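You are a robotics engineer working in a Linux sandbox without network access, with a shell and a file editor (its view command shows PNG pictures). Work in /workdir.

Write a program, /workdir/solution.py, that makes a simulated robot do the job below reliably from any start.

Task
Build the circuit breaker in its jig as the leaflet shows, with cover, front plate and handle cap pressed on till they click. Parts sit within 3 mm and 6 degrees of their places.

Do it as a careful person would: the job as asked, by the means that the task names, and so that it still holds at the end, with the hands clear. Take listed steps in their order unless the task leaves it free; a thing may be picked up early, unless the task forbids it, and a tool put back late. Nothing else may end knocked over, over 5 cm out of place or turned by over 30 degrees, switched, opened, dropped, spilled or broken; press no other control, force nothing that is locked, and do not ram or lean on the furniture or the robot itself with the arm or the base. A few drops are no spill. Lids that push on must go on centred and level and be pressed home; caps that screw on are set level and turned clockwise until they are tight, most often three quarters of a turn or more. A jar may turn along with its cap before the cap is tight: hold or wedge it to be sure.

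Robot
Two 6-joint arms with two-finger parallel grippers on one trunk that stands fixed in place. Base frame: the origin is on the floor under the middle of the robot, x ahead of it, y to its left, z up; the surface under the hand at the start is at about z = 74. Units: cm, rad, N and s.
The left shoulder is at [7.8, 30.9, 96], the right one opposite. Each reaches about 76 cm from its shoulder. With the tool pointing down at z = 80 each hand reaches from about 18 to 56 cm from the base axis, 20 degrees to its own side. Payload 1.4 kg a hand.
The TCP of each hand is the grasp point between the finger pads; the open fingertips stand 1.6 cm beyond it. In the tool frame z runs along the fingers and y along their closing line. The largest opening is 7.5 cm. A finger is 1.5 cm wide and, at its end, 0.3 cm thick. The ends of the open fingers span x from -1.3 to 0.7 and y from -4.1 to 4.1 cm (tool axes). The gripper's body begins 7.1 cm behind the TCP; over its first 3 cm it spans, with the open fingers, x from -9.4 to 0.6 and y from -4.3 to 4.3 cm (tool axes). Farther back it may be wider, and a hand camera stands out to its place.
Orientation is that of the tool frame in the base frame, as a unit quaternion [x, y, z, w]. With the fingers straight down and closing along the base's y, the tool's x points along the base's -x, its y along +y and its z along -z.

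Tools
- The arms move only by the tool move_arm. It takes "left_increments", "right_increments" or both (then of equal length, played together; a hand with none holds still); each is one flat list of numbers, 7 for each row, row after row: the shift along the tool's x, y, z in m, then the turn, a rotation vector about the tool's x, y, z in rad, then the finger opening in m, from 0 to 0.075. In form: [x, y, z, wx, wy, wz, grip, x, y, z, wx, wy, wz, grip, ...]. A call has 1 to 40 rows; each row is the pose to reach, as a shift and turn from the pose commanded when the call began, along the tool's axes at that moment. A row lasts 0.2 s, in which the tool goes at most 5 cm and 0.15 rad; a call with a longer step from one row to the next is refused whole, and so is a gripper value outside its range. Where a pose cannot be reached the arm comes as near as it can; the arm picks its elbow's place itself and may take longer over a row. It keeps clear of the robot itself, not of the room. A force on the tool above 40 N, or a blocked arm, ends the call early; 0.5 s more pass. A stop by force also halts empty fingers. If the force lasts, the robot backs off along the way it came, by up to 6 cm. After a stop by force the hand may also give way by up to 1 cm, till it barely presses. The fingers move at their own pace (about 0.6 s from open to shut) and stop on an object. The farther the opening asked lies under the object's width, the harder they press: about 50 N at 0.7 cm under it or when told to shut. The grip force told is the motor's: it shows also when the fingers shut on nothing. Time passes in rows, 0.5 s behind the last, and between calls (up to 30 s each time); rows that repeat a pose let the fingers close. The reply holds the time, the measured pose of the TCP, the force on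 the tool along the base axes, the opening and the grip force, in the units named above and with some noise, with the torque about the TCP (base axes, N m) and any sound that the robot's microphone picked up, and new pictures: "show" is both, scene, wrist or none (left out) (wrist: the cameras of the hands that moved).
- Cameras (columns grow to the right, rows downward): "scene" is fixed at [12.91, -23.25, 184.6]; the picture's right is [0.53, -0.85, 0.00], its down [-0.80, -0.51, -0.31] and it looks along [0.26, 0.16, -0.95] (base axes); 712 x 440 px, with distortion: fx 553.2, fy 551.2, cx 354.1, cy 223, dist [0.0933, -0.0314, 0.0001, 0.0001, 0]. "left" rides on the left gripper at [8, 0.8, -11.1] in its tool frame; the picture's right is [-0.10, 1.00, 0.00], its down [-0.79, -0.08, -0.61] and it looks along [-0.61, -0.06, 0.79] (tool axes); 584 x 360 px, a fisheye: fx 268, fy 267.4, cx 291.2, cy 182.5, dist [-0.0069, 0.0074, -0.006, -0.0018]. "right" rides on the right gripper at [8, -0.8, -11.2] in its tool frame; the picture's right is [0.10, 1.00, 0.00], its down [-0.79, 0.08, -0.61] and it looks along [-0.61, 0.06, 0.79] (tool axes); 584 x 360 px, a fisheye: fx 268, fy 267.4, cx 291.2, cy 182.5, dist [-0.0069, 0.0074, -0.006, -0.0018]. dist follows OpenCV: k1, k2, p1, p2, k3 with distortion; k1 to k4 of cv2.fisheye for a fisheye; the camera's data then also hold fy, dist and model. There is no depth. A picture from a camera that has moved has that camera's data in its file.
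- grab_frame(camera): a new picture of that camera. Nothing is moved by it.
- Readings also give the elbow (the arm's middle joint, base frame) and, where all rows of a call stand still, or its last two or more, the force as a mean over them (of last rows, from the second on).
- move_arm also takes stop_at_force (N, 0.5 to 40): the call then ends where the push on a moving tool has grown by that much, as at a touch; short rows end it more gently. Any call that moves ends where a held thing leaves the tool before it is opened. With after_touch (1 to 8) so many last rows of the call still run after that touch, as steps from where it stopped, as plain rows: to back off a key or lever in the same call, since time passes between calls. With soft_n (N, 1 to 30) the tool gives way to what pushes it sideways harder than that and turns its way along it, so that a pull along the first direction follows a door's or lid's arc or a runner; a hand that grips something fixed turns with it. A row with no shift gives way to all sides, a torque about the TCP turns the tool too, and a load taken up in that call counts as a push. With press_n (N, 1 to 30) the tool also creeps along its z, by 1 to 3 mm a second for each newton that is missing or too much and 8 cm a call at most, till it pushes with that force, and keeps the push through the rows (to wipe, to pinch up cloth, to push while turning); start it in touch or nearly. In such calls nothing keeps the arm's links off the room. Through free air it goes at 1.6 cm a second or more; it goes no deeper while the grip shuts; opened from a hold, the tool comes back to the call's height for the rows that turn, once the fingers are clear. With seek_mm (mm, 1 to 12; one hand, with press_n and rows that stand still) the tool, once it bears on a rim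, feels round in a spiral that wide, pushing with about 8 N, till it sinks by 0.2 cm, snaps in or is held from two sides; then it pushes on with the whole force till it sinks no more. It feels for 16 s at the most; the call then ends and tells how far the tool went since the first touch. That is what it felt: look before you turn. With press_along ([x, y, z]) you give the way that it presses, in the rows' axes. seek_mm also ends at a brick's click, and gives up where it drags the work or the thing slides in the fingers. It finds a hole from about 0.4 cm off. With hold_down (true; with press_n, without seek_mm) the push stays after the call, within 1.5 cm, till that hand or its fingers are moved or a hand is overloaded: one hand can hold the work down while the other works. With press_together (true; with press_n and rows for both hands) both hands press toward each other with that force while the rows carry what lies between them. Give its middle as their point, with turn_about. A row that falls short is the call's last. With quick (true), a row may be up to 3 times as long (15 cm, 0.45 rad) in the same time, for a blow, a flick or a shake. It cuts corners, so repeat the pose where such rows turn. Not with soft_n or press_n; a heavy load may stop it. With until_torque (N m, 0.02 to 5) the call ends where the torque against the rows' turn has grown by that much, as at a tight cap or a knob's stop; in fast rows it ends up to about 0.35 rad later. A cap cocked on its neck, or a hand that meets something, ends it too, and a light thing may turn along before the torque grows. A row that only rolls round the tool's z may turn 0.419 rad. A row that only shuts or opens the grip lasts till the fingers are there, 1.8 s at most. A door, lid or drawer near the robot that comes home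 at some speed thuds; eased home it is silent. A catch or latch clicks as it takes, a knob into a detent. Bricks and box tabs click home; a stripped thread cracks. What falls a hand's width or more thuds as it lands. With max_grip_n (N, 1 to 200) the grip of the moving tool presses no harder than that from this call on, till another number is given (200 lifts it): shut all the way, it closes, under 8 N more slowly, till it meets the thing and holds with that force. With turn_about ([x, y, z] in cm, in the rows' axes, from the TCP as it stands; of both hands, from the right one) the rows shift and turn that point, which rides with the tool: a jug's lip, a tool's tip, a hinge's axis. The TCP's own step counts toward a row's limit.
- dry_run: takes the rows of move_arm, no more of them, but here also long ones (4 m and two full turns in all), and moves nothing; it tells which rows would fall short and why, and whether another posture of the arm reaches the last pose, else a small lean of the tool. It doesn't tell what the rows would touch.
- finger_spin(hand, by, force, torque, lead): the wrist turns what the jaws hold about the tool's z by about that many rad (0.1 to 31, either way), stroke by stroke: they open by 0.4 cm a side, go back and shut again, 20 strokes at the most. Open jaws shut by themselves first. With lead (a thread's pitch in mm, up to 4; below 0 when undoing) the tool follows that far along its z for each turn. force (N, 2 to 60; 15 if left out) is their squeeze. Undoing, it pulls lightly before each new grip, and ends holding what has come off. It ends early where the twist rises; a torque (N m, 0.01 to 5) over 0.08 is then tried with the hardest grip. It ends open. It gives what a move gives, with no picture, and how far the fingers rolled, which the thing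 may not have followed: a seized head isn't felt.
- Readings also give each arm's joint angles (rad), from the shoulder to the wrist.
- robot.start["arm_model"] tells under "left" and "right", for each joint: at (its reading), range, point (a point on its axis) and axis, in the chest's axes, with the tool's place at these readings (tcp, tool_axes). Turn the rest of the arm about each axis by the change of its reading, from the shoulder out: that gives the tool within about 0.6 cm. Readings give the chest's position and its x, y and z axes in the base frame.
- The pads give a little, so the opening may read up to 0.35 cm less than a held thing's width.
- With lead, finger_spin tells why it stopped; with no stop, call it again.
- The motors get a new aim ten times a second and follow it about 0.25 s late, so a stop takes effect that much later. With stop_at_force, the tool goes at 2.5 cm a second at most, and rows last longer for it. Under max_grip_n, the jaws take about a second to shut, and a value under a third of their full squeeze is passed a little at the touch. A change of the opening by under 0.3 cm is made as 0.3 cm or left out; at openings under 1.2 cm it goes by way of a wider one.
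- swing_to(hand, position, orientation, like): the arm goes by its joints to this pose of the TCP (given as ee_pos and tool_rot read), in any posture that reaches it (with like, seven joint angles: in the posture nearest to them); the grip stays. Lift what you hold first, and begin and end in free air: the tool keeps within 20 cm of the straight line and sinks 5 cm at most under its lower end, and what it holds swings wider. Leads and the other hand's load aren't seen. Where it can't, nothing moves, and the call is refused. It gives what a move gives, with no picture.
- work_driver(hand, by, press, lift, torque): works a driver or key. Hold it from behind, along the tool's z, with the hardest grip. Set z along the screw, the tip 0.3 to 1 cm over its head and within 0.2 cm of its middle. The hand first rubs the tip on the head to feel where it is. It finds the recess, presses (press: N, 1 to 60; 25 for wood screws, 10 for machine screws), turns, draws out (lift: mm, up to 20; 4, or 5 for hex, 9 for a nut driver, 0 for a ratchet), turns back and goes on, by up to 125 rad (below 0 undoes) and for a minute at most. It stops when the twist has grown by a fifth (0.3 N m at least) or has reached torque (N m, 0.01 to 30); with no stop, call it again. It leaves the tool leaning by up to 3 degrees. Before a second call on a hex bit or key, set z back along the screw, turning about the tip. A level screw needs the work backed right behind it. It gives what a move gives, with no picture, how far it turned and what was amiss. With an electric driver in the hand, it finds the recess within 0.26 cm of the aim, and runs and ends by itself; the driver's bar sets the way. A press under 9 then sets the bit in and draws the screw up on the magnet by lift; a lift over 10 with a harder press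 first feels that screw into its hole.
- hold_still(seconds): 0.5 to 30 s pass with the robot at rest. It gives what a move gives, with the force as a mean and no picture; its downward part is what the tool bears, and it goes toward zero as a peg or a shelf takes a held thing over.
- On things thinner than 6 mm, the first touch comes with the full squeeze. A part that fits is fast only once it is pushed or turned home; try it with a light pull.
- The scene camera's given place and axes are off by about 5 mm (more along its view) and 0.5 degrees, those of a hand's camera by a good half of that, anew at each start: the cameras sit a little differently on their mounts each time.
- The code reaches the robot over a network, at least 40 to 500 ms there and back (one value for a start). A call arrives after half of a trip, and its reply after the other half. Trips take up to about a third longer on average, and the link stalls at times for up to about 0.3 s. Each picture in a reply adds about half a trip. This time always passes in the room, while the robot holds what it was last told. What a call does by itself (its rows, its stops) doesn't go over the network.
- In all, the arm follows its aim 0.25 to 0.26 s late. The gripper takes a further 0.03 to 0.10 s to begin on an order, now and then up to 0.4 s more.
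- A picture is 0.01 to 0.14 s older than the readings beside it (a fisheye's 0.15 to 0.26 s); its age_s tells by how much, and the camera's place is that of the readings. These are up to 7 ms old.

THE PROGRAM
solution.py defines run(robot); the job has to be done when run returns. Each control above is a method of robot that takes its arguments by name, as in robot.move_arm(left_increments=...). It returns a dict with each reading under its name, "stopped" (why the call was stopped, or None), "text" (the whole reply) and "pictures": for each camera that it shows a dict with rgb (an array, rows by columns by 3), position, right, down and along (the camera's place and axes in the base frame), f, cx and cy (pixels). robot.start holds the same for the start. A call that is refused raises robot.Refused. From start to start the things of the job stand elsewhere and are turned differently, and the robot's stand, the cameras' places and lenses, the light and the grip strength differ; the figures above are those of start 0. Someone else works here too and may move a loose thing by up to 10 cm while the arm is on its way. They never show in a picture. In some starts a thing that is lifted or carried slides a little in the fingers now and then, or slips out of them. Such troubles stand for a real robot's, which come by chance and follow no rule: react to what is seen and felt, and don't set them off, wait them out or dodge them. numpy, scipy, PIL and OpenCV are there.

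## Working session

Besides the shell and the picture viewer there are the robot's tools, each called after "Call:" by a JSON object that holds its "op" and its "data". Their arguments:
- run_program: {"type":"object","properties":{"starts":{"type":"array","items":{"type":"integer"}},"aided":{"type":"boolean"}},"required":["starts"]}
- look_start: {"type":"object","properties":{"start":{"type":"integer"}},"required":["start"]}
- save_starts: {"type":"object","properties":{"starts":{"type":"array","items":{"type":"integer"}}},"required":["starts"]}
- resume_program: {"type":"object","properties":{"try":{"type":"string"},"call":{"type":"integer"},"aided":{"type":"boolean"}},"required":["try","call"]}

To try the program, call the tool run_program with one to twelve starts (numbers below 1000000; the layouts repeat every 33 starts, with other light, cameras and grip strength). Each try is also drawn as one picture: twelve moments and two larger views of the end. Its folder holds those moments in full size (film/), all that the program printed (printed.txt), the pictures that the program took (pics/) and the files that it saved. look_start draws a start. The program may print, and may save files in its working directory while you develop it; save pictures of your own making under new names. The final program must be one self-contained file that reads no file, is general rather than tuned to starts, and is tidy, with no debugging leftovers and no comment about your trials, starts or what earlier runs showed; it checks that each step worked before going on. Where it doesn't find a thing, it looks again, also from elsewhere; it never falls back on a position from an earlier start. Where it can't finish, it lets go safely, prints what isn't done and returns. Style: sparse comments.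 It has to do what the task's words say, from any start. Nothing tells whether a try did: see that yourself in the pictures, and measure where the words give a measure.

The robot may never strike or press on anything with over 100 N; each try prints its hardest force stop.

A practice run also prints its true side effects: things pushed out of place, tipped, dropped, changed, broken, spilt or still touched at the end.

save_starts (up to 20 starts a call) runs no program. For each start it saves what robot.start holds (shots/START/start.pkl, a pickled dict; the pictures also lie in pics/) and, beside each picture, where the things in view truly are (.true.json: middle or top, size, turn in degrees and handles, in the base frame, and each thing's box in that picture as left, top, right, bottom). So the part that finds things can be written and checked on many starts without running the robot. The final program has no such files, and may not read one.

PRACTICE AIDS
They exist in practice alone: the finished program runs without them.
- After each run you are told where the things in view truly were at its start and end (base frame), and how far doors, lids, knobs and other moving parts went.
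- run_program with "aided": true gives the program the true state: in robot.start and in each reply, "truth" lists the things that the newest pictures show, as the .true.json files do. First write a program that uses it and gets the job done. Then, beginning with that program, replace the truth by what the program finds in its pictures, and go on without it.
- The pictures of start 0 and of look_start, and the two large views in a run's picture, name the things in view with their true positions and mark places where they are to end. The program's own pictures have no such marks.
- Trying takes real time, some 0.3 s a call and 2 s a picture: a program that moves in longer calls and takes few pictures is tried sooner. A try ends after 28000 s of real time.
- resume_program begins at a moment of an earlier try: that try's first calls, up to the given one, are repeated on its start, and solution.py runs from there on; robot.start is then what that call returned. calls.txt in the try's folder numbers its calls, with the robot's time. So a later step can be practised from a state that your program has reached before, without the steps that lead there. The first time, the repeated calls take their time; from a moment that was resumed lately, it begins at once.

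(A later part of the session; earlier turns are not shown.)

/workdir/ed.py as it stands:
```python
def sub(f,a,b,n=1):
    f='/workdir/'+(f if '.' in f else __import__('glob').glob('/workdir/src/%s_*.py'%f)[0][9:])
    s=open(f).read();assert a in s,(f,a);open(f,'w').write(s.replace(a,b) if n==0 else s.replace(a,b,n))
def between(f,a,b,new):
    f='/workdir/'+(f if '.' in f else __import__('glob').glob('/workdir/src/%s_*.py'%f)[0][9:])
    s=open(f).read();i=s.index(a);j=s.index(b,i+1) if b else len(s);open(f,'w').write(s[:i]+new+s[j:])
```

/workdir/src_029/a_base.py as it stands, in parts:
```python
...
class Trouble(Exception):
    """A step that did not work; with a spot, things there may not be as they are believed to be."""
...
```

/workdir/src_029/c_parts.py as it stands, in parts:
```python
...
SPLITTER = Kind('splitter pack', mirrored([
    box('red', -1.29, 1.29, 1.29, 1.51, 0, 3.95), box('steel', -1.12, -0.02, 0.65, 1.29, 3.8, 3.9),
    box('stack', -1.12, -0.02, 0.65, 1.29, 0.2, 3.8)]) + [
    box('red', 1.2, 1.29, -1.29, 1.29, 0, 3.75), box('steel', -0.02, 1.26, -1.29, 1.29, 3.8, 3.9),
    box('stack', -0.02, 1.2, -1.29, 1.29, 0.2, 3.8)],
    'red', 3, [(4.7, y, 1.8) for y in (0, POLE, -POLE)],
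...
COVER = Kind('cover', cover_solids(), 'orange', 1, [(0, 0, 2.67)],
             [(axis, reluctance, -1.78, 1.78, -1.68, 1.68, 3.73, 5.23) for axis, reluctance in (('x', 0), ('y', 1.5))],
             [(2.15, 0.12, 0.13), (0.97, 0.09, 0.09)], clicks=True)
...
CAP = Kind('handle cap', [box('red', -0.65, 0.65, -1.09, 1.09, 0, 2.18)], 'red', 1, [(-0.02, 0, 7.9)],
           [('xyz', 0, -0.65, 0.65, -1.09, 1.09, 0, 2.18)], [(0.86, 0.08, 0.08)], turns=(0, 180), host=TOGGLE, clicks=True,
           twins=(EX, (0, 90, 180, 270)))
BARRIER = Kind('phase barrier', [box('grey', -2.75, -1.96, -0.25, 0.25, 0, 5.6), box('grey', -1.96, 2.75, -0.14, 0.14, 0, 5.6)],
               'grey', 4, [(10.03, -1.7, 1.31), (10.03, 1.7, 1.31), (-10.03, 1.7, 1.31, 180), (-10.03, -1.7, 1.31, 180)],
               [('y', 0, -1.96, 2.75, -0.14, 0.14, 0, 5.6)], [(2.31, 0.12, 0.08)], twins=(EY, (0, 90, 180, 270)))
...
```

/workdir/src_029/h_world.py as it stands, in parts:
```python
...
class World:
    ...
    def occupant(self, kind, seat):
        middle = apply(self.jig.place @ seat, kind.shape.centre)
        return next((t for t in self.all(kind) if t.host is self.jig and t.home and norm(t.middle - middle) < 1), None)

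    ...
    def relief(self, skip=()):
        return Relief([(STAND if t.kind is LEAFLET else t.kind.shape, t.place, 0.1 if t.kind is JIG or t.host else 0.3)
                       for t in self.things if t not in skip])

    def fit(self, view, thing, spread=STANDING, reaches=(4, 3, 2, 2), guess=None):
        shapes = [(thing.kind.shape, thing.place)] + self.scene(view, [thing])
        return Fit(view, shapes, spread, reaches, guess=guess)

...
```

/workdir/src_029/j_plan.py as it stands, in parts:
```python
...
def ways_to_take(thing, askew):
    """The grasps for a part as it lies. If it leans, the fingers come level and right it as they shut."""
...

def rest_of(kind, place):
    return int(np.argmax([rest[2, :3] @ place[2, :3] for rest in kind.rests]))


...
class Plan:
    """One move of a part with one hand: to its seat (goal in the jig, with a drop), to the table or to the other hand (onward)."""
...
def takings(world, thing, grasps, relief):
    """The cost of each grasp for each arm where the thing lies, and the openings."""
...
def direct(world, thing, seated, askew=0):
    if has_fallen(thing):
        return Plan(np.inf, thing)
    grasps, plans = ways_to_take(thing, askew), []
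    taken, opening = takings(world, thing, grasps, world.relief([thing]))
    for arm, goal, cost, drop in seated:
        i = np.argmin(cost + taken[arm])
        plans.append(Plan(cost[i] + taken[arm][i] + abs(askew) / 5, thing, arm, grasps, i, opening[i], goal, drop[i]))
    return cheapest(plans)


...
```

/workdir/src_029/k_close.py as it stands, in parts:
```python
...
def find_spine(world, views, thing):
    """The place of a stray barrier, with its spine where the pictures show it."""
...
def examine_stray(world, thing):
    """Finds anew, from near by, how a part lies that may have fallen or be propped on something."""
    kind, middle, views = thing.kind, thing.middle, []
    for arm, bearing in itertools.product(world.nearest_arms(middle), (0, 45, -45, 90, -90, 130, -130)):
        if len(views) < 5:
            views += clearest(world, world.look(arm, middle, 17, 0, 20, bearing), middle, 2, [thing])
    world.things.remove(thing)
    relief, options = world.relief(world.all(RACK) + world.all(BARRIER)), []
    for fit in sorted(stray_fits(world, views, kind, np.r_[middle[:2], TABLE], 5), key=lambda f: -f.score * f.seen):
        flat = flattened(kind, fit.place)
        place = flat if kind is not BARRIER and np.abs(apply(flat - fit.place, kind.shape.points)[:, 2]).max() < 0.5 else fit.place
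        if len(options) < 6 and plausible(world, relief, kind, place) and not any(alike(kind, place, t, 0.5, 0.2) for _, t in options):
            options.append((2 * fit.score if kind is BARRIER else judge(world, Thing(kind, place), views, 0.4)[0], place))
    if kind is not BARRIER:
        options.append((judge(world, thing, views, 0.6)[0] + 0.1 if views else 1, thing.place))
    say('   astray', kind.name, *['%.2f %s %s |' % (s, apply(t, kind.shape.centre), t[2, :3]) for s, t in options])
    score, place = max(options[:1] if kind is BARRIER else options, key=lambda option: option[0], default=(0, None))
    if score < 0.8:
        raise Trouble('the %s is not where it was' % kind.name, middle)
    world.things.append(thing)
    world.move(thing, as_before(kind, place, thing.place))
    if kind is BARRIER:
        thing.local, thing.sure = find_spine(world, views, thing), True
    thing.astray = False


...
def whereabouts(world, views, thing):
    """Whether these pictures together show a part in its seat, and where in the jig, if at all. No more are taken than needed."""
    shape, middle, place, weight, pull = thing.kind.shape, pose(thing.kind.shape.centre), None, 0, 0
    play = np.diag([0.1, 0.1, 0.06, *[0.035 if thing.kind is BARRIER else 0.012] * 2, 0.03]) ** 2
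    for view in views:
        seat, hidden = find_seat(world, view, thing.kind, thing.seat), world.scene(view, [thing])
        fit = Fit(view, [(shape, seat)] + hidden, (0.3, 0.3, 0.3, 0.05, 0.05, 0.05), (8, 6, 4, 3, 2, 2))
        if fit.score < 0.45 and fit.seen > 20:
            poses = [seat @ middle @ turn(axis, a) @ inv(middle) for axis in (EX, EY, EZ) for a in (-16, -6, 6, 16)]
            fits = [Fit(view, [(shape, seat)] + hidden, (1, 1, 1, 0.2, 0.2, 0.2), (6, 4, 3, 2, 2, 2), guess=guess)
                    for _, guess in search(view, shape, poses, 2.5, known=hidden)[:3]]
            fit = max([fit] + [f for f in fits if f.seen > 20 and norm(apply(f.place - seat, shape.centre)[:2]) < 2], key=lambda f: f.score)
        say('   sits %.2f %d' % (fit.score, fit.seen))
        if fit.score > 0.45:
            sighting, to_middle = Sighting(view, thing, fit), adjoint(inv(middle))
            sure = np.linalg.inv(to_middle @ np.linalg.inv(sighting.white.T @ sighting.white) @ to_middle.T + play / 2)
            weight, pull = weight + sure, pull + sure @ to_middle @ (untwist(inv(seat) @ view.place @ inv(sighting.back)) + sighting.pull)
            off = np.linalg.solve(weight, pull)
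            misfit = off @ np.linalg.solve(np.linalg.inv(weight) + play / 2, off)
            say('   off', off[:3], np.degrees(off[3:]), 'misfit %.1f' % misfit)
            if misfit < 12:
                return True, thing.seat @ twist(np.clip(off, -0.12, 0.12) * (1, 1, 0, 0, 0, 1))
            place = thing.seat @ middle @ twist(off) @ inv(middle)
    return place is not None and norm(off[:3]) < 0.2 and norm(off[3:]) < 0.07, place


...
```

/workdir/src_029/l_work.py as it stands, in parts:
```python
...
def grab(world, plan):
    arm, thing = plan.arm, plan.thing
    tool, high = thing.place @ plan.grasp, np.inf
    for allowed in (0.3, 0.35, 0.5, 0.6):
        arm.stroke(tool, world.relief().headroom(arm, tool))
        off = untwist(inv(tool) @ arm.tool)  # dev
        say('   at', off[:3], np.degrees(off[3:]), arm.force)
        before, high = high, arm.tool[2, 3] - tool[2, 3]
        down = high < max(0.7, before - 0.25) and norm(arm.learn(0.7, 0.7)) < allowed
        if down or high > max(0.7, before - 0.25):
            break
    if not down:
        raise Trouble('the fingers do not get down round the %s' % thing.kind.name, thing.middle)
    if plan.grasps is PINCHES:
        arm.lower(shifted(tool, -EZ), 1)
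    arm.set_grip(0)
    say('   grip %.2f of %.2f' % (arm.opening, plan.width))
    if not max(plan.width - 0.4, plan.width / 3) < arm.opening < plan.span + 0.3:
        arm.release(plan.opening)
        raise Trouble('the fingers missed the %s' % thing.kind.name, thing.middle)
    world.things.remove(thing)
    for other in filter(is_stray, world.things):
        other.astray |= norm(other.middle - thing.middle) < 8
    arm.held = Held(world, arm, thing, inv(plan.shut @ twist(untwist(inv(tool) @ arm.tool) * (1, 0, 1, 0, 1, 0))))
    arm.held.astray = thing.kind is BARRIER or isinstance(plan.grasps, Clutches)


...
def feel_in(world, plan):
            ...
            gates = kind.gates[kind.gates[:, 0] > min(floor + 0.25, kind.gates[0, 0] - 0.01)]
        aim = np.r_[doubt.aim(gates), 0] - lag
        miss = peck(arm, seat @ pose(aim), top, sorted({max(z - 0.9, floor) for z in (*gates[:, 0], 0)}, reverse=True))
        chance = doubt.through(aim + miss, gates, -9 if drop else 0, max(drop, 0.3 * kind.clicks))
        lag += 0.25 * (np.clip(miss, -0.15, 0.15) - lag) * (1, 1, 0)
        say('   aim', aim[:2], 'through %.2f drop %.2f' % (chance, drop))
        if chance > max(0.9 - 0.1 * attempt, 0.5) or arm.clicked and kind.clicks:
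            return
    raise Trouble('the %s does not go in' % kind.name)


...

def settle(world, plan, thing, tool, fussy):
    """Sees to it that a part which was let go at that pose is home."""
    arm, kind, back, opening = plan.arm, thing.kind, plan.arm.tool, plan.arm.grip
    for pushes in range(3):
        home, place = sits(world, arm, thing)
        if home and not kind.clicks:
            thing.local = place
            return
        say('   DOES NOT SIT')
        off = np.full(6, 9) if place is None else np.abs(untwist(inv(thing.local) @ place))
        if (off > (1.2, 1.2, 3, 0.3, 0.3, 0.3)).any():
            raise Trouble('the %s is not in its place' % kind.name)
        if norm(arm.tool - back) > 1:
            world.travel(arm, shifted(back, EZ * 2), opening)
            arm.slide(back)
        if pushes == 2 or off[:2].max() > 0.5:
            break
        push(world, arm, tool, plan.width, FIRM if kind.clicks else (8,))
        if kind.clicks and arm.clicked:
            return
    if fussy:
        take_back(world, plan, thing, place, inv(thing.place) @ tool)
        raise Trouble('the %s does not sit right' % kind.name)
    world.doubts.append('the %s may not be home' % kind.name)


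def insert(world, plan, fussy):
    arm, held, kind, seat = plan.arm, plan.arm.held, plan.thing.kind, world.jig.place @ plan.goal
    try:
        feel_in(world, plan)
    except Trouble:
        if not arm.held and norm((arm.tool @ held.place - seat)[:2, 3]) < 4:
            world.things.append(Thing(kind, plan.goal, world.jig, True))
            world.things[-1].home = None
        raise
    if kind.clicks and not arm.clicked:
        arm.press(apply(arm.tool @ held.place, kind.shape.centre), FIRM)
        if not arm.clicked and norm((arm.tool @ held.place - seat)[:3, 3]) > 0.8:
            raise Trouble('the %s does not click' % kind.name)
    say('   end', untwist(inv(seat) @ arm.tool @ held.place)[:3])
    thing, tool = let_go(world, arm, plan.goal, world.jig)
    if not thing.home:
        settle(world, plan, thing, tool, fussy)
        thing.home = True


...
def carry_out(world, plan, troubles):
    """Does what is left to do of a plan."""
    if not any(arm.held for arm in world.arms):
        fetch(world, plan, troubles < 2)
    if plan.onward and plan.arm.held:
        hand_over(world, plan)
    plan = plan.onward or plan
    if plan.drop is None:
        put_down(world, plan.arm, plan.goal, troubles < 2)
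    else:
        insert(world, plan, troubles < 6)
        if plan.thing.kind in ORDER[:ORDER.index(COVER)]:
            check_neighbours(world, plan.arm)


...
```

View /workdir/v/a.png

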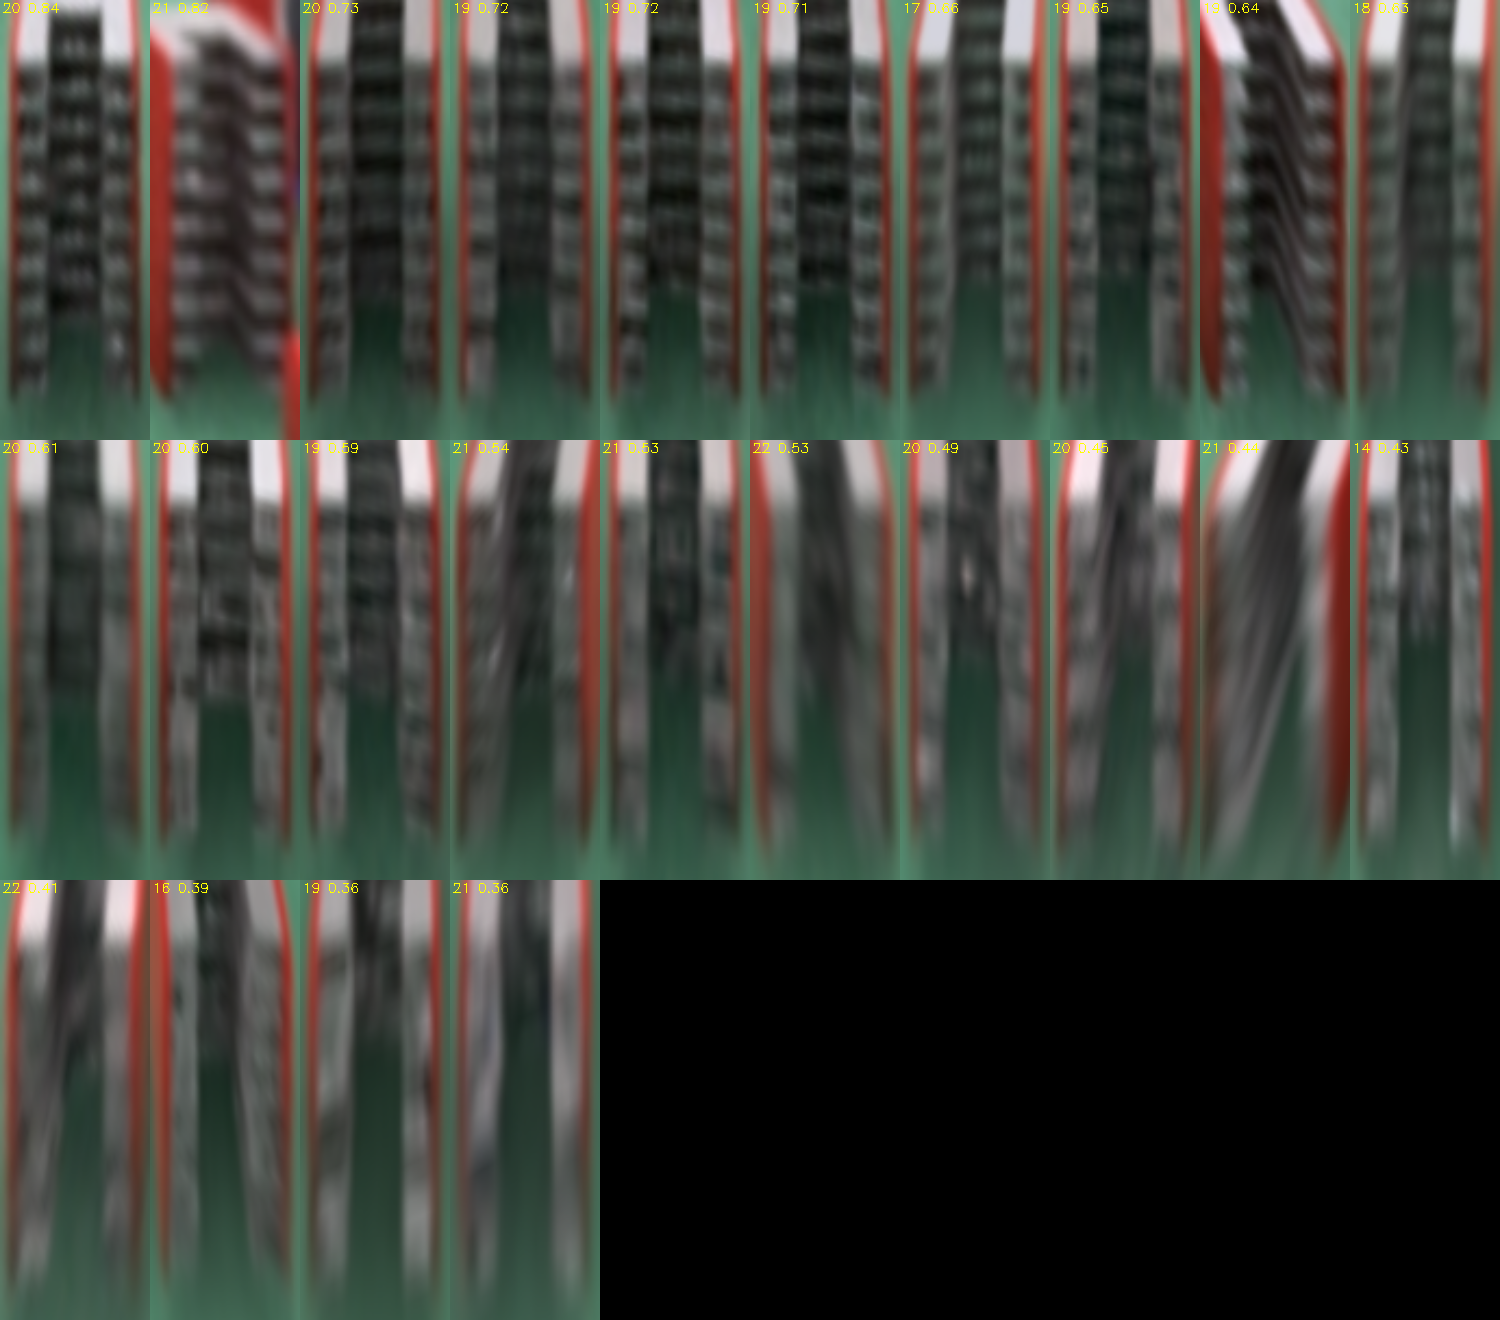

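```bash
cd /workdir && cat > e1.py <<'E'
from ed import *
sub('j','''    grasps, plans = ways_to_take(thing, askew), []
    taken, opening = takings(world, thing, grasps, world.relief([thing]))
    for arm, goal, cost, drop in seated:
        i = np.argmin(cost + taken[arm])
        plans.append(Plan(cost[i] + taken[arm][i] + abs(askew) / 5, thing,''','''    grasps, plans, risk = ways_to_take(thing, askew), [], abs(askew) / 5 + 8 * has_toppled(thing)
    taken, opening = takings(world, thing, grasps, world.relief([thing]))
    for arm, goal, cost, drop in seated:
        i = np.argmin(cost + taken[arm])
        plans.append(Plan(cost[i] + taken[arm][i] + risk, thing,''')
sub('j','''def rest_of(kind, place):''','''def has_toppled(thing):
    """A part that does not stand on its foot is easily misread; it is best stood up and looked at again."""
    return thing.kind is not CAP and rest_of(thing.kind, thing.place) > 0


def rest_of(kind, place):''')
sub('l',"arm.held.astray = thing.kind is BARRIER or isinstance(plan.grasps, Clutches)","arm.held.astray = thing.kind is BARRIER or isinstance(plan.grasps, Clutches) or has_toppled(thing)")
sub('k','''    if kind is BARRIER:
        thing.local, thing.sure = find_spine(world, views, thing), True
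    thing.astray = False
''','''    if kind is BARRIER:
        thing.local = find_spine(world, views, thing)
    thing.astray, thing.sure = False, kind is BARRIER or kind.twins is None
''')
sub('k','''    play = np.diag([0.1, 0.1, 0.06, *[0.035 if thing.kind is BARRIER else 0.012] * 2, 0.03]) ** 2
''','''    play = np.diag([0.1, 0.1, 0.06, *[0.035 if thing.kind is BARRIER else 0.012] * 2, 0.03]) ** 2
    least = 0.57 if thing.kind is SPLITTER else 0.45  # back to front, half of its edges still fit
''')
sub('k',"if fit.score < 0.45 and fit.seen > 20:","if fit.score < least and fit.seen > 20:")
sub('k','''        if fit.score > 0.45:
            sighting, to_middle''','''        if fit.score > least:
            sighting, to_middle''')
sub('l','''            return
    raise Trouble('the %s does not go in' % kind.name)''','''            return
    if not world.occupant(COVER, COVER.seats[0]):
        for thing in [t for t in world.things if t.host is world.jig]:
            thing.home = None
    raise Trouble('the %s does not go in' % kind.name)''')
E
python3 e1.py && grep -n "does not go in" runs/02[58]_start*/say.txt | cut -c1-100; cat src/f_arm.py src/g_relief.py
```

```text
runs/025_start103/say.txt:751:740 TROUBLE the phase barrier does not go in
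runs/025_start108/say.txt:459:427 TROUBLE the cover does not go in
runs/028_start119/say.txt:479:471 TROUBLE the cover does not go in
runs/028_start120/say.txt:750:740 TROUBLE the phase barrier does not go in
runs/028_start121/say.txt:551:536 TROUBLE the cover does not go in
runs/028_start131/say.txt:887:860 TROUBLE the phase barrier does not go in


# ---------------------------------------------------------------- an arm

SLIDING = np.array([5, 12, 4, 5, 5, 6]) / 1000  # how far a moving joint trails its command
DOWNWARD = np.array([-1, 1, 1, -1, -1, -1])  # the way that each joint turns at the end of a downward stroke
LEAD, RUN_UP = SLIDING * DOWNWARD, np.array([25, 25, 30, 40, 25, 25]) / 1000 * DOWNWARD
STIFFNESS = np.array([80, 80, 80, 10, 10, 10])  # N m a rad
OPEN, FIRM = 7.5, (20, 29, 36)


class Arm:
    """One arm. Its errors: joint offsets (6), sag (4), place of its base (6) and of its camera (6)."""

    def __init__(self, robot, side):
        self.robot, self.side, self.chain = robot, side, Chain(robot.start, side)
        self.errors, self.trim, self.overshoot, self.grip = np.zeros(22), np.zeros(3), 0.15, OPEN
        self.held, self.latest, self.clicked, self.arrived, self.last_held = None, None, False, True, np.eye(4)
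        self.note(robot.start)
        self.command = self.reading
        self.told_mount = self.mount = inv(self.reading) @ View(robot.start['pictures'][side]).told

    def note(self, reply):
        self.reading = pose(reply[self.side + '_ee_pos'], Rotation.from_quat(reply[self.side + '_tool_rot']).as_matrix())
        self.q, self.opening = self.chain.inverse(self.reading), reply[self.side + '_opening']
        self.force = np.array(reply[self.side + '_wrist_force'])
        if self.held:
            self.last_held = self.tool @ self.held.place

    def stand(self, errors):
        return pose(self.chain.base) @ twist(errors[10:16]) @ pose(-self.chain.base)

    def true(self, q, errors=None, loads=None):
        errors = self.errors if errors is None else errors
        loads = self.chain.loads(q) if loads is None else loads
        return self.stand(errors) @ self.chain.forward(q + errors[:6] + loads * np.r_[0, errors[6:10], 0])

    def aim(self, t):
        """The joint readings at which the tool truly is at t."""
        q = bent = self.chain.inverse(inv(self.stand(self.errors)) @ t) - self.errors[:6]
        for _ in range(2):
            q = bent - self.chain.loads(q) * np.r_[0, self.errors[6:10], 0]
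        return q

    def room(self, t):
        return self.chain.room(self.aim(t))

    @property
    def tool(self):
        return self.true(self.q)

    @property
    def eye(self):
        return twist(self.errors[16:]) @ self.mount

    def picture(self):
        view = View(self.robot.grab_frame(camera=self.side)['pictures'][self.side])
        view.arm, view.opening, view.held, view.beside = self, self.opening, self.held, []
        view.q = self.chain.inverse(view.told @ inv(self.told_mount))
        self.locate(view)
        self.latest = view
        return view

    def locate(self, view):
        view.tool = self.true(view.q)
        view.place = view.tool @ self.eye

    def play(self, path, grip=None):
        """Commands these joint angles, one a row."""
        self.grip = self.grip if grip is None else float(np.clip(grip, 0, OPEN))
        path = np.vstack([self.chain.inverse(self.command), self.chain.within(path)])
        pieces = (self.lengths(path) / 4.3).astype(int) + 1
        poses = self.chain.forward(np.vstack([np.linspace(a, b, n + 1)[1:] for a, b, n in zip(path, path[1:], pieces)]))
        for part in np.array_split(poses, (len(poses) + 39) // 40):
            rows = np.c_[untwist(inv(self.command) @ part), np.full(len(part), self.grip)] / (100, 100, 100, 1, 1, 1, 100)
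            try:
                reply = self.robot.move_arm(**{self.side + '_increments': rows.ravel().tolist()})
            except self.robot.Refused as refusal:
                raise Trouble('a move was refused: %s' % refusal)
            self.note(reply)
            self.clicked |= any(sound in str(reply.get('heard')) for sound in ('snap', 'click'))
            if 'heard' in reply or reply['stopped']:  # dev
                say('   HEARD', reply.get('heard'), reply['stopped'])
            short = re.search(r'out of reach.*?row (\d+)', reply['text'])
            if short:  # dev
                say('   SHORT', reply['text'][short.start():][:150].split('\n')[0])
            self.command = part[int(short[1]) - 1 if short else -1]
            if reply['stopped']:
                self.command, self.trim = self.reading, np.zeros(3)
            self.arrived = not (short or reply['stopped'])
            if not self.arrived:
                break
        if self.held and (self.opening < self.held.width / 2 or 'left the tool' in str(reply['stopped'])):
            kind, self.held = self.held.kind, None
            raise Trouble('the %s slipped out of the fingers' % kind.name, self.tool[:3, 3])

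    def follow(self, path, speed, grip=None):
        """Runs along a path of joint readings, leading each joint by its friction."""
        lead, last, rows = np.zeros(6), self.q, []
        for q in self.timed(path, speed):
            moving = np.abs(q - last) > 0.0015
            lead, last = np.where(moving, np.sign(q - last) * SLIDING, lead), np.where(moving, q, last)
            rows.append(q + lead)
        self.play(np.array(rows + rows[-1:]), grip)

    def lengths(self, path):
        t = self.chain.forward(path)
        steps = untwist(inv(t[:-1]) @ t[1:])
        return np.maximum(np.linalg.norm(steps[:, :3], axis=1), np.linalg.norm(steps[:, 3:], axis=1) * 30)

    def timed(self, path, speed):
        """Rows along a finely given path, easing in and out; speed in cm a row."""
        along = np.r_[0, np.cumsum(self.lengths(path) + 1e-9)]
        count = int(along[-1] / speed) + 1
        pace = np.r_[0.3, 0.65, np.ones(count - 1), 0.65, 0.3] if count > 1 else np.ones(1)
        marks = np.cumsum(pace) / pace.sum() * along[-1]
        return np.stack([np.interp(marks, along, joint) for joint in path.T], 1)

    def line(self, a, b):
        shift, swing = b[:3, 3] - a[:3, 3], rotvec(b[:3, :3] @ a[:3, :3].T)
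        shares = np.linspace(0, 1, int(norm(shift) + 20 * norm(swing)) + 2)
        return self.aim(np.array([pose(a[:3, 3] + s * shift, rot(s * swing) @ a[:3, :3]) for s in shares]))

    def slide(self, t, speed=2.0):
        self.follow(self.line(self.tool, t), speed)

    def descent(self, t, length):
        return self.aim(np.array([shifted(t, EZ * h) for h in np.r_[np.linspace(length, 0, int(length / 0.4) + 2), 0]]))

    def stroke(self, t, length):
        """Comes down to a pose from that far above it, each joint from the same side every time."""
        down = self.descent(t, length)
        up = self.line(self.tool, shifted(self.tool, EZ * max(t[2, 3] + length - self.tool[2, 3], 0)))
        way = self.timed(np.vstack([up, np.linspace(up[-1], down[0] - RUN_UP, 20)]), 1.8)
        self.play(np.vstack([way, down[0] - np.outer((1, 0.65, 0.3), RUN_UP), down]) + LEAD)

    def lower(self, t, length):
        self.play(self.descent(t, length)[1:] + LEAD)

    def learn(self, across, down=0.0):
        """Takes shares of how far the last stroke has missed as an error in what is believed to be commanded."""
        meant = self.chain.forward(self.chain.inverse(self.command) - LEAD)
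        miss = np.clip(self.reading[:3, 3] - meant[:3, 3], (-1.2, -1.2, -0.45), 1.2)
        if self.arrived:
            trim = np.clip(self.trim + miss * (across, across, down), -0.8, 0.8)
            self.command = shifted(self.command, trim - self.trim) @ pose(r=rot(untwist(inv(meant) @ self.reading)[3:] * down / 4))
            self.trim = trim
        return miss

    def rehearse(self, t):
        for _ in range(3):
            self.stroke(t, 1.2)
            miss, self.trim = self.learn(0.7, 0.9), np.zeros(3)
            say('   rehearsed', miss)
            if norm(miss[:2]) < 0.35 and abs(miss[2]) < 0.44:
                break

    def press(self, point, forces):
        """Pushes straight down at a point, harder each time till it clicks: each joint's spring is loaded with its share."""
        q = self.q + self.errors[:6]
        pivots = np.vstack([self.chain.base, self.chain.joints(q)])[[0, 1, 2, 3, 4, 4]]
        levers = (self.chain.axes(q) * np.cross(apply(inv(self.stand(self.errors)), point) - pivots, -EZ)).sum(1) / 100
        start, load, gain = self.q + LEAD, 3, 1
        for force in forces:
            self.play(start + np.outer(np.r_[np.linspace(load, force * gain, 7), [force * gain] * 3], levers / STIFFNESS))
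            say('   pressed', force, self.force, self.clicked)
            if self.clicked:
                break
            load, gain = force * gain, np.clip(gain * force / max(norm(self.force), 1), 0.7, 1.3)
        self.relax()

    def relax(self):
        path = np.array([self.chain.inverse(self.command), self.q])
        self.play(np.linspace(*path, int(self.lengths(path)[0] / 2.5) + 2)[1:])

        for _ in range(3):
            self.play(np.tile(self.chain.inverse(self.command), (2, 1)), opening)
            if self.arrived:
                break

    def release(self, opening):
        """Opens the fingers, but does not leave them wedged between other things."""
        self.held, shut = None, self.opening
        self.set_grip(opening)
        if self.opening < self.grip - 0.08: say('   WEDGED', self.opening, self.grip)  # dev
        if self.opening < self.grip - 0.08:
            self.set_grip(max(self.opening - 0.3, (self.opening + shut) / 2 + 0.03))


# ---------------------------------------------------------------- free room

def lattice(x0, x1, y0, y1, z0, z1, step):
    ticks = [np.linspace(a, b, int((b - a) / step + 0.9) + 1) for a, b in ((x0, x1), (y0, y1), (z0, z1))]
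    points = np.array(list(itertools.product(*ticks)))
    return points[((points == (x0, y0, z0)) | (points == (x1, y1, z1))).any(1)]


FINGER_POINTS = np.array([(x, y, z) for z in np.r_[1.63:0:-0.2, -0.1:-1.5:-0.3, -2:-6.2:-0.7] for near, far, inner, outer in [finger_at(z)]
                          for x in np.linspace(far - 0.2, near, int((near - far) / 0.3) + 2) for y in (inner, outer)])
HAND_POINTS = np.vstack([lattice(-9.4, 0.8, -4.6, 4.6, -10, -7, 1.6), lattice(6.3, 9.7, -2.4, 2.4, -13.5, -10, 1.6),
                         lattice(0.8, 6.3, -1, 1, -12, -10.5, 1.6), lattice(-8.5, 0, -4.5, 4.5, -26, -12, 2.5)])
TRUNK = [v for _, v in [box('black', 0, 16.3, -43, 43, 0, 87)] + mirrored([peg('black', (6, 30, 0), 9, 101)])]


def finger_points(opening):
    half = FINGER_POINTS + np.multiply.outer(opening, EY / 2)[..., None, :]
    return np.concatenate([half, half * (1, -1, 1)], -2)


class Relief:
    """The height of whatever stands over each spot of the table, each thing grown by its margin."""

    CELL, CORNER, SIZE = 0.1, np.array([0.0, -90.0]), (1100, 1800)

    def __init__(self, things):
        self.fine = np.full(self.SIZE, TABLE, np.float32)
        solids = [(v, 0) for v in TRUNK] + [(apply(place, v) + EZ * margin * (margin > self.CELL), margin)
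                                            for shape, place, margin in things for v in shape.solids]
        for v, margin in sorted(solids, key=lambda s: s[0][:, 2].max()):
            hull = cv2.convexHull(((v[:, :2] - self.CORNER)[:, ::-1] * 16 / self.CELL).astype(np.int32))
            cv2.fillConvexPoly(self.fine, hull, float(v[:, 2].max()), shift=4)
            if margin >= self.CELL:
                cv2.polylines(self.fine, [hull], True, float(v[:, 2].max()), int(2 * margin / self.CELL), shift=4)
        self.wide = cv2.dilate(self.fine, np.ones((21, 21), np.uint8))

    def over(self, points, heights):
        cells = np.rint((points[..., :2] - self.CORNER) / self.CELL).astype(int)
        row, column = np.clip(cells[..., 0], 0, self.SIZE[0] - 1), np.clip(cells[..., 1], 0, self.SIZE[1] - 1)
        return (points[..., 2] - heights[row, column]).min(-1)

    def gap(self, tools, opening):
        """How far the hand could sink from each of these poses."""
        if tools.ndim > 2 and len(tools) > 100:
            return np.concatenate([self.gap(tools[k:k + 100], opening[k:k + 100] if np.ndim(opening) else opening)
                                   for k in range(0, len(tools), 100)])
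        return np.minimum(self.over(apply(tools, finger_points(opening)), self.fine),
                          self.over(apply(tools, HAND_POINTS), self.wide) - 0.6)

    def holding(self, tools, width):
        """The same for fingers that hold a part and have to let go of it."""
        return np.minimum(self.gap(tools, np.maximum(width - 0.2, 0)), self.gap(tools, width + 0.5))

    def air(self, arm, tools):
        """The same, with a wide berth and with what the hand holds."""
        points = [HAND_POINTS, finger_points(max(arm.opening, arm.grip))[::5]]
        if arm.held:
            points.append(apply(arm.held.place, arm.held.kind.shape.marks[::4]))
        return self.over(apply(tools, np.vstack(points)), self.wide)

    def headroom(self, arm, tool):
        """How far over a pose a stroke has to begin."""
        return max(0.5 - self.air(arm, np.array([tool, arm.true(arm.aim(tool) - RUN_UP * (1, 0, 0, 0, 1, 1))])).min(), 1.5)


def route(arm, goal, relief):
    """A path of joint readings to a pose: up, across and down; drawn in on the way where need be."""
    start, chain = arm.tool, arm.chain
    if relief.over(apply(goal, HAND_POINTS), relief.fine) < 0:
        raise OutOfReach('no room for the %s hand' % arm.side)
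    for least, drawn_in, rise in itertools.product((-0.1, -9), (False, True), (0, 1.5, 3, 5, 7, 10, 13, 17)):
        level = max(start[2, 3], goal[2, 3]) + rise
        for low in (True, False):
            tops = [shifted(t, EZ * (rise if low else level - t[2, 3])) for t in (start, goal)]
            stops = [arm.aim(t) for t in tops]
            if drawn_in:
                stops[1:1] = [chain.inverse(shifted(turn(EZ, np.degrees(q[0])) @ shifted(DOWN, (28, 0, 0)),
                                                    (*chain.base[:2], 100))) for q in stops]
            across = np.vstack([np.linspace(a, b, int(np.abs(a - b).max() * 40) + 2) for a, b in zip(stops, stops[1:])])
            if chain.room(across).min() > least and relief.air(arm, arm.true(chain.within(across))).min() > 1.5:
                return chain.within(np.vstack([arm.line(start, tops[0]), across, arm.line(tops[1], goal)]))
    raise OutOfReach('no free way for the %s hand' % arm.side)
```

```bash
cd /workdir && cat > e1.py <<'E'
from ed import *
sub('l','''    if not world.occupant(COVER, COVER.seats[0]):
        for thing in [t for t in world.things if t.host is world.jig]:
            thing.home = None
    raise Trouble('the %s does not go in' % kind.name)''','''    raise Trouble('the %s does not go in' % kind.name)''')
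sub('l','def insert(world, plan, fussy):','def insert(world, plan, troubles):')
sub('l','''            world.things[-1].home = None
        raise
''','''            world.things[-1].home = None
        if arm.held and troubles > 1 and not world.occupant(COVER, COVER.seats[0]):
            for thing in [t for t in world.things if t.host is world.jig]:  # one of them may be in its way
                thing.home = None
        raise
''')
sub('l','settle(world, plan, thing, tool, fussy)\n        thing.home','settle(world, plan, thing, tool, troubles < 6)\n        thing.home')
sub('l','insert(world, plan, troubles < 6)','insert(world, plan, troubles)')
E
python3 e1.py; grep "sits badly" runs/02[589]_start*/say.txt | cut -c1-100; cat devlog.py; cat build.sh; awk '$1>=40 && $1<=95' runs/029_start126/say.txt | cut -c1-170
```

```text
runs/025_start101/say.txt:54 TROUBLE the fixed contact sits badly in the fingers
runs/025_start101/say.txt:114 TROUBLE the fixed contact sits badly in the fingers
runs/025_start102/say.txt:463 TROUBLE the handle cap sits badly in the fingers
runs/025_start103/say.txt:602 TROUBLE the phase barrier sits badly in the fingers
runs/025_start103/say.txt:609 TROUBLE the phase barrier sits badly in the fingers
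runs/025_start111/say.txt:75 TROUBLE the fixed contact sits badly in the fingers
runs/028_start116/say.txt:67 TROUBLE the fixed contact sits badly in the fingers
runs/028_start116/say.txt:103 TROUBLE the fixed contact sits badly in the fingers
runs/028_start120/say.txt:751 TROUBLE the phase barrier sits badly in the fingers
runs/028_start122/say.txt:524 TROUBLE the phase barrier sits badly in the fingers
runs/028_start122/say.txt:531 TROUBLE the phase barrier sits badly in the fingers
runs/028_start131/say.txt:66 TROUBLE the fixed contact sits badly in the fingers
runs/028_start131/say.txt:87 TROUBLE the fixed contact sits badly in the fingers
runs/028_start131/say.txt:109 TROUBLE the fixed contact sits badly in the fingers
runs/028_start131/say.txt:165 TROUBLE the fixed contact sits badly in the fingers
runs/028_start131/say.txt:269 TROUBLE the fixed contact sits badly in the fingers
runs/029_start126/say.txt:50 TROUBLE the fixed contact sits badly in the fingers
runs/029_start136/say.txt:574 TROUBLE the phase barrier sits badly in the fingers
runs/029_start136/say.txt:581 TROUBLE the phase barrier sits badly in the fingers


import pickle, time, traceback, sys, os
np.set_printoptions(precision=2,suppress=True,linewidth=170)
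LINES=[];WORLDS=[]
_init=World.__init__
def _new(w,r): _init(w,r);WORLDS.append(w)
World.__init__=_new
def say(*a):
    line='%d '%(TAP.n if 'TAP' in globals() else 0)+' '.join(map(str,a))
    if 'TAP' in globals(): TAP.said.write(line+'\n');TAP.said.flush()
    if globals().get('LOUD') or 'TAP' in globals() and a[0] in('TROUBLE','   DOES NOT SIT'): print(line)
def describe(w,p):
    g=p.grasp;a=p.thing.place@g;b=(w.all(JIG)[0].place@p.goal if p.drop is not None else p.goal)@g
    return '%s %s %s%s%.0f/%.0f%s=%.1f'%(p.thing.kind.name[:4],p.thing.middle[:2].round(),p.arm.side[0].upper(),'xyz'[np.abs(g[:3,1]).argmax()],tilt(a@DOWN),tilt(b@DOWN),'>%s'%p.goal[:2,3].round() if p.drop is None else 'd%.1f'%p.drop if p.drop>0 else '',p.cost)+(' then '+describe(w,p.onward) if p.onward else '')
class Tap:
    def __init__(s, robot):
        s.r=robot;s.start=robot.start;s.Refused=robot.Refused;s.n=s.pictures=0;s.f=open('log.stream','wb');s.said=open('say.txt','w')
    def put(s,*x): pickle.dump(x,s.f);s.f.flush()
    def __getattr__(s, name):
        def call(**kw):
            if WORLDS: s.put('states',s.n,pickle.dumps(freeze(WORLDS[-1],True)))
            r=getattr(s.r,name)(**kw);s.put('log',s.n,(name,kw,dict(r)));s.n+=1;s.pictures+=name=='grab_frame';return r
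        return call
def records(f):
    with open(f,'rb') as h:
        while True:
            try: yield pickle.load(h)
            except (EOFError,pickle.UnpicklingError): return
def freeze(w,light=False):
    things=list({id(t):t for t in w.things+[s.thing for s in w.sightings]+[t.host for t in w.things if t.host]}.values())
    ix=lambda t:[id(x) for x in things].index(id(t))
    return dict(things=[(t.kind.name,t.local.copy(),ix(t.host) if t.host else None,t in w.things,{k:v for k,v in vars(t).items() if k not in('kind','local','host')}) for t in things],
        arms=[{k:(v if k!='held' or not v else (v.kind.name,{k:x for k,x in vars(v).items() if k not in('kind','look','mask')})) for k,v in vars(a).items() if k not in('robot','chain','latest')} for a in w.arms],
        sightings=[(w.arms.index(s.arm),ix(s.thing),{k:v for k,v in vars(s).items() if k not in('arm','thing')}) for s in w.sightings if not light],
        more={k:v for k,v in vars(w).items() if k not in('arms','things','sightings') and not(light and k=='inland')})
def thaw(w,d):
    K={k.name:k for k in globals().values() if isinstance(k,Kind) and k is not FULL_RACK}
    T=[Thing(K[n],l) for n,l,*_ in d['things']]
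    for t,(_,_,h,_,m) in zip(T,d['things']): t.host=None if h is None else T[h];vars(t).update(m)
    w.things=[t for t,x in zip(T,d['things']) if x[3]];w.sightings=[]
    for a,v in zip(w.arms,d['arms']):
        vars(a).update(v)
        if 'command' not in v: a.command=a.chain.forward(a.q+a.lag)
        if a.held: n,m=a.held;a.held=Held.__new__(Held);vars(a.held).update(m);a.held.kind=K[n]
    for a,t,v in d['sightings']:
        s=Sighting.__new__(Sighting);vars(s).update(v);s.arm,s.thing=w.arms[a],T[t];w.sightings.append(s)
    vars(w).update(d['more'])
    if w.inland is not None: w.inland=w.inland.astype(np.float32)
    elif w.all(JIG): w.inland=np.maximum(GROUND[...,0]-w.jig.middle[0]+20,0)
    return w
def mark(w,tag):
    say('MARK',tag)
    if 'TAP' in globals():
        d=freeze(w);d['more']['inland']=d['more']['inland'].astype(np.float16);TAP.put('marks',TAP.n,(tag,d))
if 'run' in globals():
  _run=run
  def run(robot):
    global TAP
    import resource
    TAP=Tap(robot);t0=time.time();c0=time.process_time()
    if robot.start.get('time_s',9)>1:
        for line in open('/workdir/resume.txt'):
            f,n=line.split();n=int(n)
        print('resumed',f,n)
        if os.path.exists('/workdir/runs/%s/log.stream'%f): R=records('/workdir/runs/%s/log.stream'%f)
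        else:
            d=pickle.load(open('/workdir/runs/%s/log.pkl'%f,'rb'));R=[('start',0,d['start'])]+[('log',k,x) for k,x in enumerate(d['log'])]+[('marks',k,x) for k,x in d['marks'].items()];del d
        for what,k,x in R:
            if k<n or what=='marks' and k==n: TAP.put(what,k,x)
            if what=='start': TAP.start=x
            if what=='marks' and k==n: frozen=x[1]
        del R;TAP.n=n
        globals()['take_stock']=lambda w:thaw(w,frozen)
    else: TAP.put('start',0,dict(robot.start))
    try: _run(TAP)
    except Exception: traceback.print_exc(limit=-3,file=sys.stdout)
    print('calls',TAP.n,'pictures',TAP.pictures,'real',round(time.time()-t0),'cpu',round(time.process_time()-c0),'MB',resource.getrusage(resource.RUSAGE_SELF).ru_maxrss//1024)
#!/bin/bash
cd /workdir; cat src/*.py "$@" > solution.py
40 MARK 0
40 fixed contact [5.16 0.   1.31] fixe [51.  8.] Rx35/35=3.2
43    rehearsed [ 0.07 -0.17  0.26]
44    sight 1.13+0.77 [-0.06 -0.44  0.33] -0.3
44    solved [-0.01 -0.02 -0.04] [0.01 0.06 0.  ]
45    at [-0.04 -0.05  0.03] [ 0.31 -0.29 -0.11] [-0.5  0.7  2.2]
46    grip 1.43 of 1.48
47    held 0.67 [ 0.05 -0.01 -0.35] [ 0.04 -0.03 -0.29] bias 0.11
49    rehearsed [-0.06 -0.09 -0.33]
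50    jig 0.82 972 [ 0.08 -0.14 -0.02] [ 0.36  0.08 -0.06]
50    still 0.71 of 0.71
50 TROUBLE the fixed contact sits badly in the fingers
50 MARK 1
52    rehearsed [-0.16 -0.01  0.14]
53    still 0.92 of 0.92
54    down [-0.07 -0.05  0.19] [-3.2 -2.3  4.9]
57 fixed contact [5.16 0.   1.31] fixe [52.  7.] Rx30/30d0.0=3.1
59    rehearsed [0.15 0.15 0.1 ]
60    sight 1.05+0.81 [-0.07 -0.03  0.29] -0.0
60    solved [-0.02  0.03 -0.  ] [0.01 0.06 0.  ]
61    at [-0.13 -0.11 -0.04] [-0.08  0.01 -0.06] [-1.2 -0.6  1.1]
62    grip 1.41 of 1.48
63    held 0.83 [ 0.03 -0.01 -0.16] [ 0.03 -0.21 -0.14] bias 0.17
65    rehearsed [-0.1  -0.05 -0.35]
66    jig 0.78 1058 [ 0.04 -0.1  -0.04] [ 0.19  0.12 -0.02]
66    still 0.78 of 0.78
67    peck [0.   0.02 1.41] [-0.09 -0.06 -0.17] 1.41 [0.  0.5 0.4] False
68    peck [0.02 0.01 0.51] [-0.11 -0.08 -0.09] 0.53 [1.8 1.3 0.9] False
69    peck [0.   0.05 0.26] [ 0.07 -0.1  -0.01] -0.35 [ 0.8 -0.1  4.1] False
69    aim [-0. -0.] through 0.82 drop 0.09
70    jig 0.80 1004 [ 0.04 -0.1  -0.03] [ 0.24  0.1  -0.05]
70    still 0.17 of 0.36
70    hand 0.97 [ 0.05  0.   -0.03] [-0.01 -0.89 -0.01] moved 0.02
71    peck [-0.   -0.09  1.49] [-0.12  0.07  0.06] 1.41 [-0.1 -0.1  0.7] False
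72    peck [-0.03 -0.08  0.63] [-0.12  0.07  0.06] 0.53 [-0.2  0.   0.1] False
73    peck [-0.04  0.03  0.25] [ 0.29 -0.03  0.11] -0.35 [-0.4 -0.1  2.9] False
73    aim [-0.    0.03] through 0.90 drop 0.09
73    end [-0.   -0.04  0.21]
77    jig 0.78 1136 [0.02 0.05 0.05] [0.24 0.04 0.15]
77    sits 0.82 60
77    off [-0.04 -0.09  0.21] [ 0.97 -0.68  0.11] misfit 4.0
77    jig 0.78 1125 [0.02 0.04 0.05] [0.24 0.04 0.14]
77 MARK 1
77 MARK 0
77 fixed contact [44.    5.75 74.  ] fixe [54. 22.] Lx0/0>[44.  6.]=3.7
80    rehearsed [ 0.11 -0.12  0.18]
81    sight 1.16+0.75 [-0.03 -0.09  0.22] 0.4
81    solved [0.   0.   0.01] [ 0.01 -0.    0.  ]
82    at [-0.04 -0.01  0.02] [-0.2   0.    0.17] [ 1.  -0.4  0.6]
83    grip 0.00 of 1.48
84 TROUBLE the fingers missed the fixed contact
91    still there? handle cap [44.18 18.15 74.65] 1.90 [0.86 0.85]
91    still there? splitter pack [46.46 13.48 75.97] 1.81 [0.88 0.84]
91    still there? splitter pack [54.72 30.75 75.97] 1.66 [0.87 0.86 0.71]
91    still there? fixed contact [66.15 15.03 75.66] 1.39 [0.8  0.71]
91    still there? fixed contact [54.25 22.2  75.66] -2.09 [0.   0.05 0.06]
91    looked; missing []
91 MARK 1
```

```bash
cd /workdir && awk '$1>=505 && $1<=600' runs/029_start126/say.txt | cut -c1-130 | grep -v "jig \|rehearsed" | head -90
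```

```text
506    side 0.62 [-0.05  0.    0.05] [ 0. -1.  0.]
507    peck [ 0.18 -0.25  2.06] [-0.81 -0.52 -0.14] 1.41 [ 1.2 -2.   1.3] False
507    aim [-0.08  0.14] through 0.00 drop 0.00
509    side 0.61 [-0.    0.    0.05] [ 0.  -1.5  0. ]
510    peck [ 0.16 -0.09  2.29] [-0.64 -0.68  0.04] 1.41 [ 1.2 -1.4  3.1] False
510    aim [-0.1   0.15] through 0.00 drop 0.00
512    side 0.61 [-0.    0.    0.05] [ 0.  -1.5  0. ]
513    peck [ 0.05 -0.21  2.04] [-0.55 -0.68 -0.18] 1.41 [ 0.6 -0.4  0.7] False
513    aim [-0.15  0.1 ] through 0.00 drop 0.00
516    side 0.62 [-0.   0.   0.1] [ 0.  -1.5  0. ]
517    peck [ 0.03 -0.07  2.24] [-0.52 -0.5  -0.12] 1.41 [ 0.8 -1.6  2.4] False
517    aim [-0.14  0.16] through 0.00 drop 0.00
519    side 0.60 [-0.05  0.   -0.  ] [ 0.  -1.5  0. ]
520    peck [ 0.07 -0.01  2.23] [-0.65 -0.36 -0.15] 1.41 [0.9 0.1 1.4] False
520    aim [0.32 0.11] through 0.00 drop 0.00
522    side 0.61 [-0.05  0.   -0.  ] [ 0.  -1.5  0. ]
523    peck [ 0.08 -0.08  2.23] [-0.48 -0.64 -0.24] 1.41 [ 1.  -0.4  3.3] False
523    aim [-0.08  0.12] through 0.00 drop 0.00
526    side 0.63 [0.05 0.   0.05] [ 0. -1.  0.]
527    peck [ 0.04 -0.13  2.04] [-0.98 -0.61 -0.15] 1.41 [ 0.8 -2.2  1. ] False
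527    aim [0.32 0.04] through 0.00 drop 0.00
529    side 0.63 [0. 0. 0.] [ 0.  -1.5  0. ]
530    peck [-0.06  0.05  2.2 ] [-0.29 -0.49 -0.03] 1.41 [-0.2  0.4  0.4] False
530    aim [0.05 0.22] through 0.00 drop 0.00
532    side 0.60 [-0.05  0.    0.  ] [0.  1.5 0. ]
533    peck [ 0.09 -0.03  2.22] [-0.62 -0.73 -0.16] 1.41 [ 0.8 -0.8  2.5] False
533    aim [0.08 0.18] through 0.00 drop 0.00
536    side 0.61 [-0.05  0.    0.05] [ 0. -1.  0.]
537    peck [ 0.05 -0.14  2.03] [-0.66 -0.42 -0.06] 1.41 [ 0.7 -0.7  2.2] False
537    aim [0.43 0.01] through 0.00 drop 0.00
539    side 0.60 [-0.05  0.    0.1 ] [ 0.  -0.5  0. ]
540    peck [-0.01 -0.16  2.08] [-0.75 -0.7  -0.11] 1.41 [ 1.3 -0.9  1.4] False
540    aim [-0.13  0.07] through 0.00 drop 0.00
542    side 0.61 [-0.   0.   0.1] [ 0.  -0.5  0. ]
543    peck [0.08 0.02 2.2 ] [-0.64 -0.52 -0.17] 1.41 [0.  0.3 2.1] False
543    aim [0.4  0.09] through 0.00 drop 0.00
546    side 0.59 [-0.05  0.   -0.  ] [ 0.  -0.5  0. ]
547    peck [ 0.11 -0.12  2.2 ] [-0.45 -0.73 -0.25] 1.41 [-0.3  0.5  1.2] False
547    aim [-0.13  0.11] through 0.00 drop 0.00
549    side 0.60 [0.   0.   0.05] [0.  0.5 0. ]
550    peck [ 0.21 -0.2   2.24] [-0.82 -0.84  0.11] 1.41 [ 2.5 -2.1  3.6] False
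550    aim [-0.26  0.32] through 0.00 drop 0.00
552    side 0.61 [0. 0. 0.] [ 0.  -0.5  0. ]
553    peck [-0.08 -0.02  2.23] [-0.79 -0.18 -0.33] 1.41 [0.2 0.4 2.5] False
553    aim [0.2  0.14] through 0.00 drop 0.00
556    side 0.60 [0.05 0.   0.15] [ 0. -1.  0.]
557    peck [0.06 0.   2.14] [-0.7  -0.38 -0.07] 1.41 [-0.7  1.4  2.5] False
557    aim [0.28 0.08] through 0.00 drop 0.00
559    side 0.62 [-0.05  0.    0.05] [0. 1. 0.]
560    peck [-0.02  0.    2.15] [-0.37 -0.39  0.04] 1.41 [ 0.7 -0.4  1.7] False
560    aim [0.43 0.02] through 0.00 drop 0.00
562    side 0.60 [-0.    0.    0.05] [ 0.  -1.5  0. ]
563    peck [ 0.   -0.08  2.16] [-0.43 -0.26 -0.09] 1.41 [ 0.5 -1.3  1.5] False
563    aim [-0.23  0.28] through 0.00 drop 0.00
566    side 0.64 [-0.05  0.    0.1 ] [0.  0.5 0. ]
567    peck [-0.08 -0.05  2.05] [-0.55 -0.36 -0.12] 1.41 [-2.1  3.4  1.9] False
567    aim [0.46 0.01] through 0.00 drop 0.00
569    side 0.62 [0.  0.  0.1] [0. 0. 0.]
570    peck [ 0.07 -0.15  2.05] [-0.64 -0.74 -0.17] 1.41 [ 1.2 -0.9  0.9] False
570    aim [-0.16  0.09] through 0.00 drop 0.00
570 TROUBLE the phase barrier does not go in
570 MARK 1
570 phase barrier [10.03  1.7   1.31] phas [48. 25.] Ly40/40=5.7
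577    side 0.61 [0.1  0.   0.35] [0.  0.5 0. ]
578    peck [ 0.03 -0.11  1.66] [-0.49 -0.29 -0.16] 1.41 [ 1.1 -1.1  1.3] False
579    peck [-0.03 -0.09  0.99] [-0.49 -0.04 -0.15] 0.76 [-0.9  2.1  1.5] False
580    peck [-0.04 -0.11  0.36] [-0.34 -0.04 -0.22] 0.10 [-0.6  0.2  0.6] False
580    aim [-0. -0.] through 0.99 drop 0.40
580    end [-0.09  0.03  0.44]
584    side sits 0.53 [ 0.05  0.   -0.2 ] [0. 1. 0.]
584 MARK 1
584 MARK 0
584 phase barrier [-10.03   1.7    1.31] phas [43. 25.] Ly10/10=0.7
588    sight 0.93+0.69 [ 0.17 -0.05  0.22] 0.5
588    solved [-0.01  0.   -0.01] [-0.01 -0.    0.  ]
589    at [-0.03  0.04  0.02] [-0.01 -0.12  0.28] [-0.2  0.1  0.9]
590    grip 0.29 of 0.28
596    side 0.64 [-0.09  0.    0.35] [0. 1. 0.]
597    peck [0.01 0.13 1.37] [ 0.42  0.12 -0.02] 1.41 [-0.3  0.3  0.8] False
598    peck [0.03 0.1  0.2 ] [ 0.42  0.13 -0.02] 0.26 [ 0.2 -0.3  1.3] False
599    peck [0.02 0.18 0.03] [ 0.42  0.13 -0.02] -0.90 [ 1.2 -0.4  7. ] False
599    aim [-0. -0.] through 0.94 drop 0.00
599    end [0.05 0.12 0.16]
```

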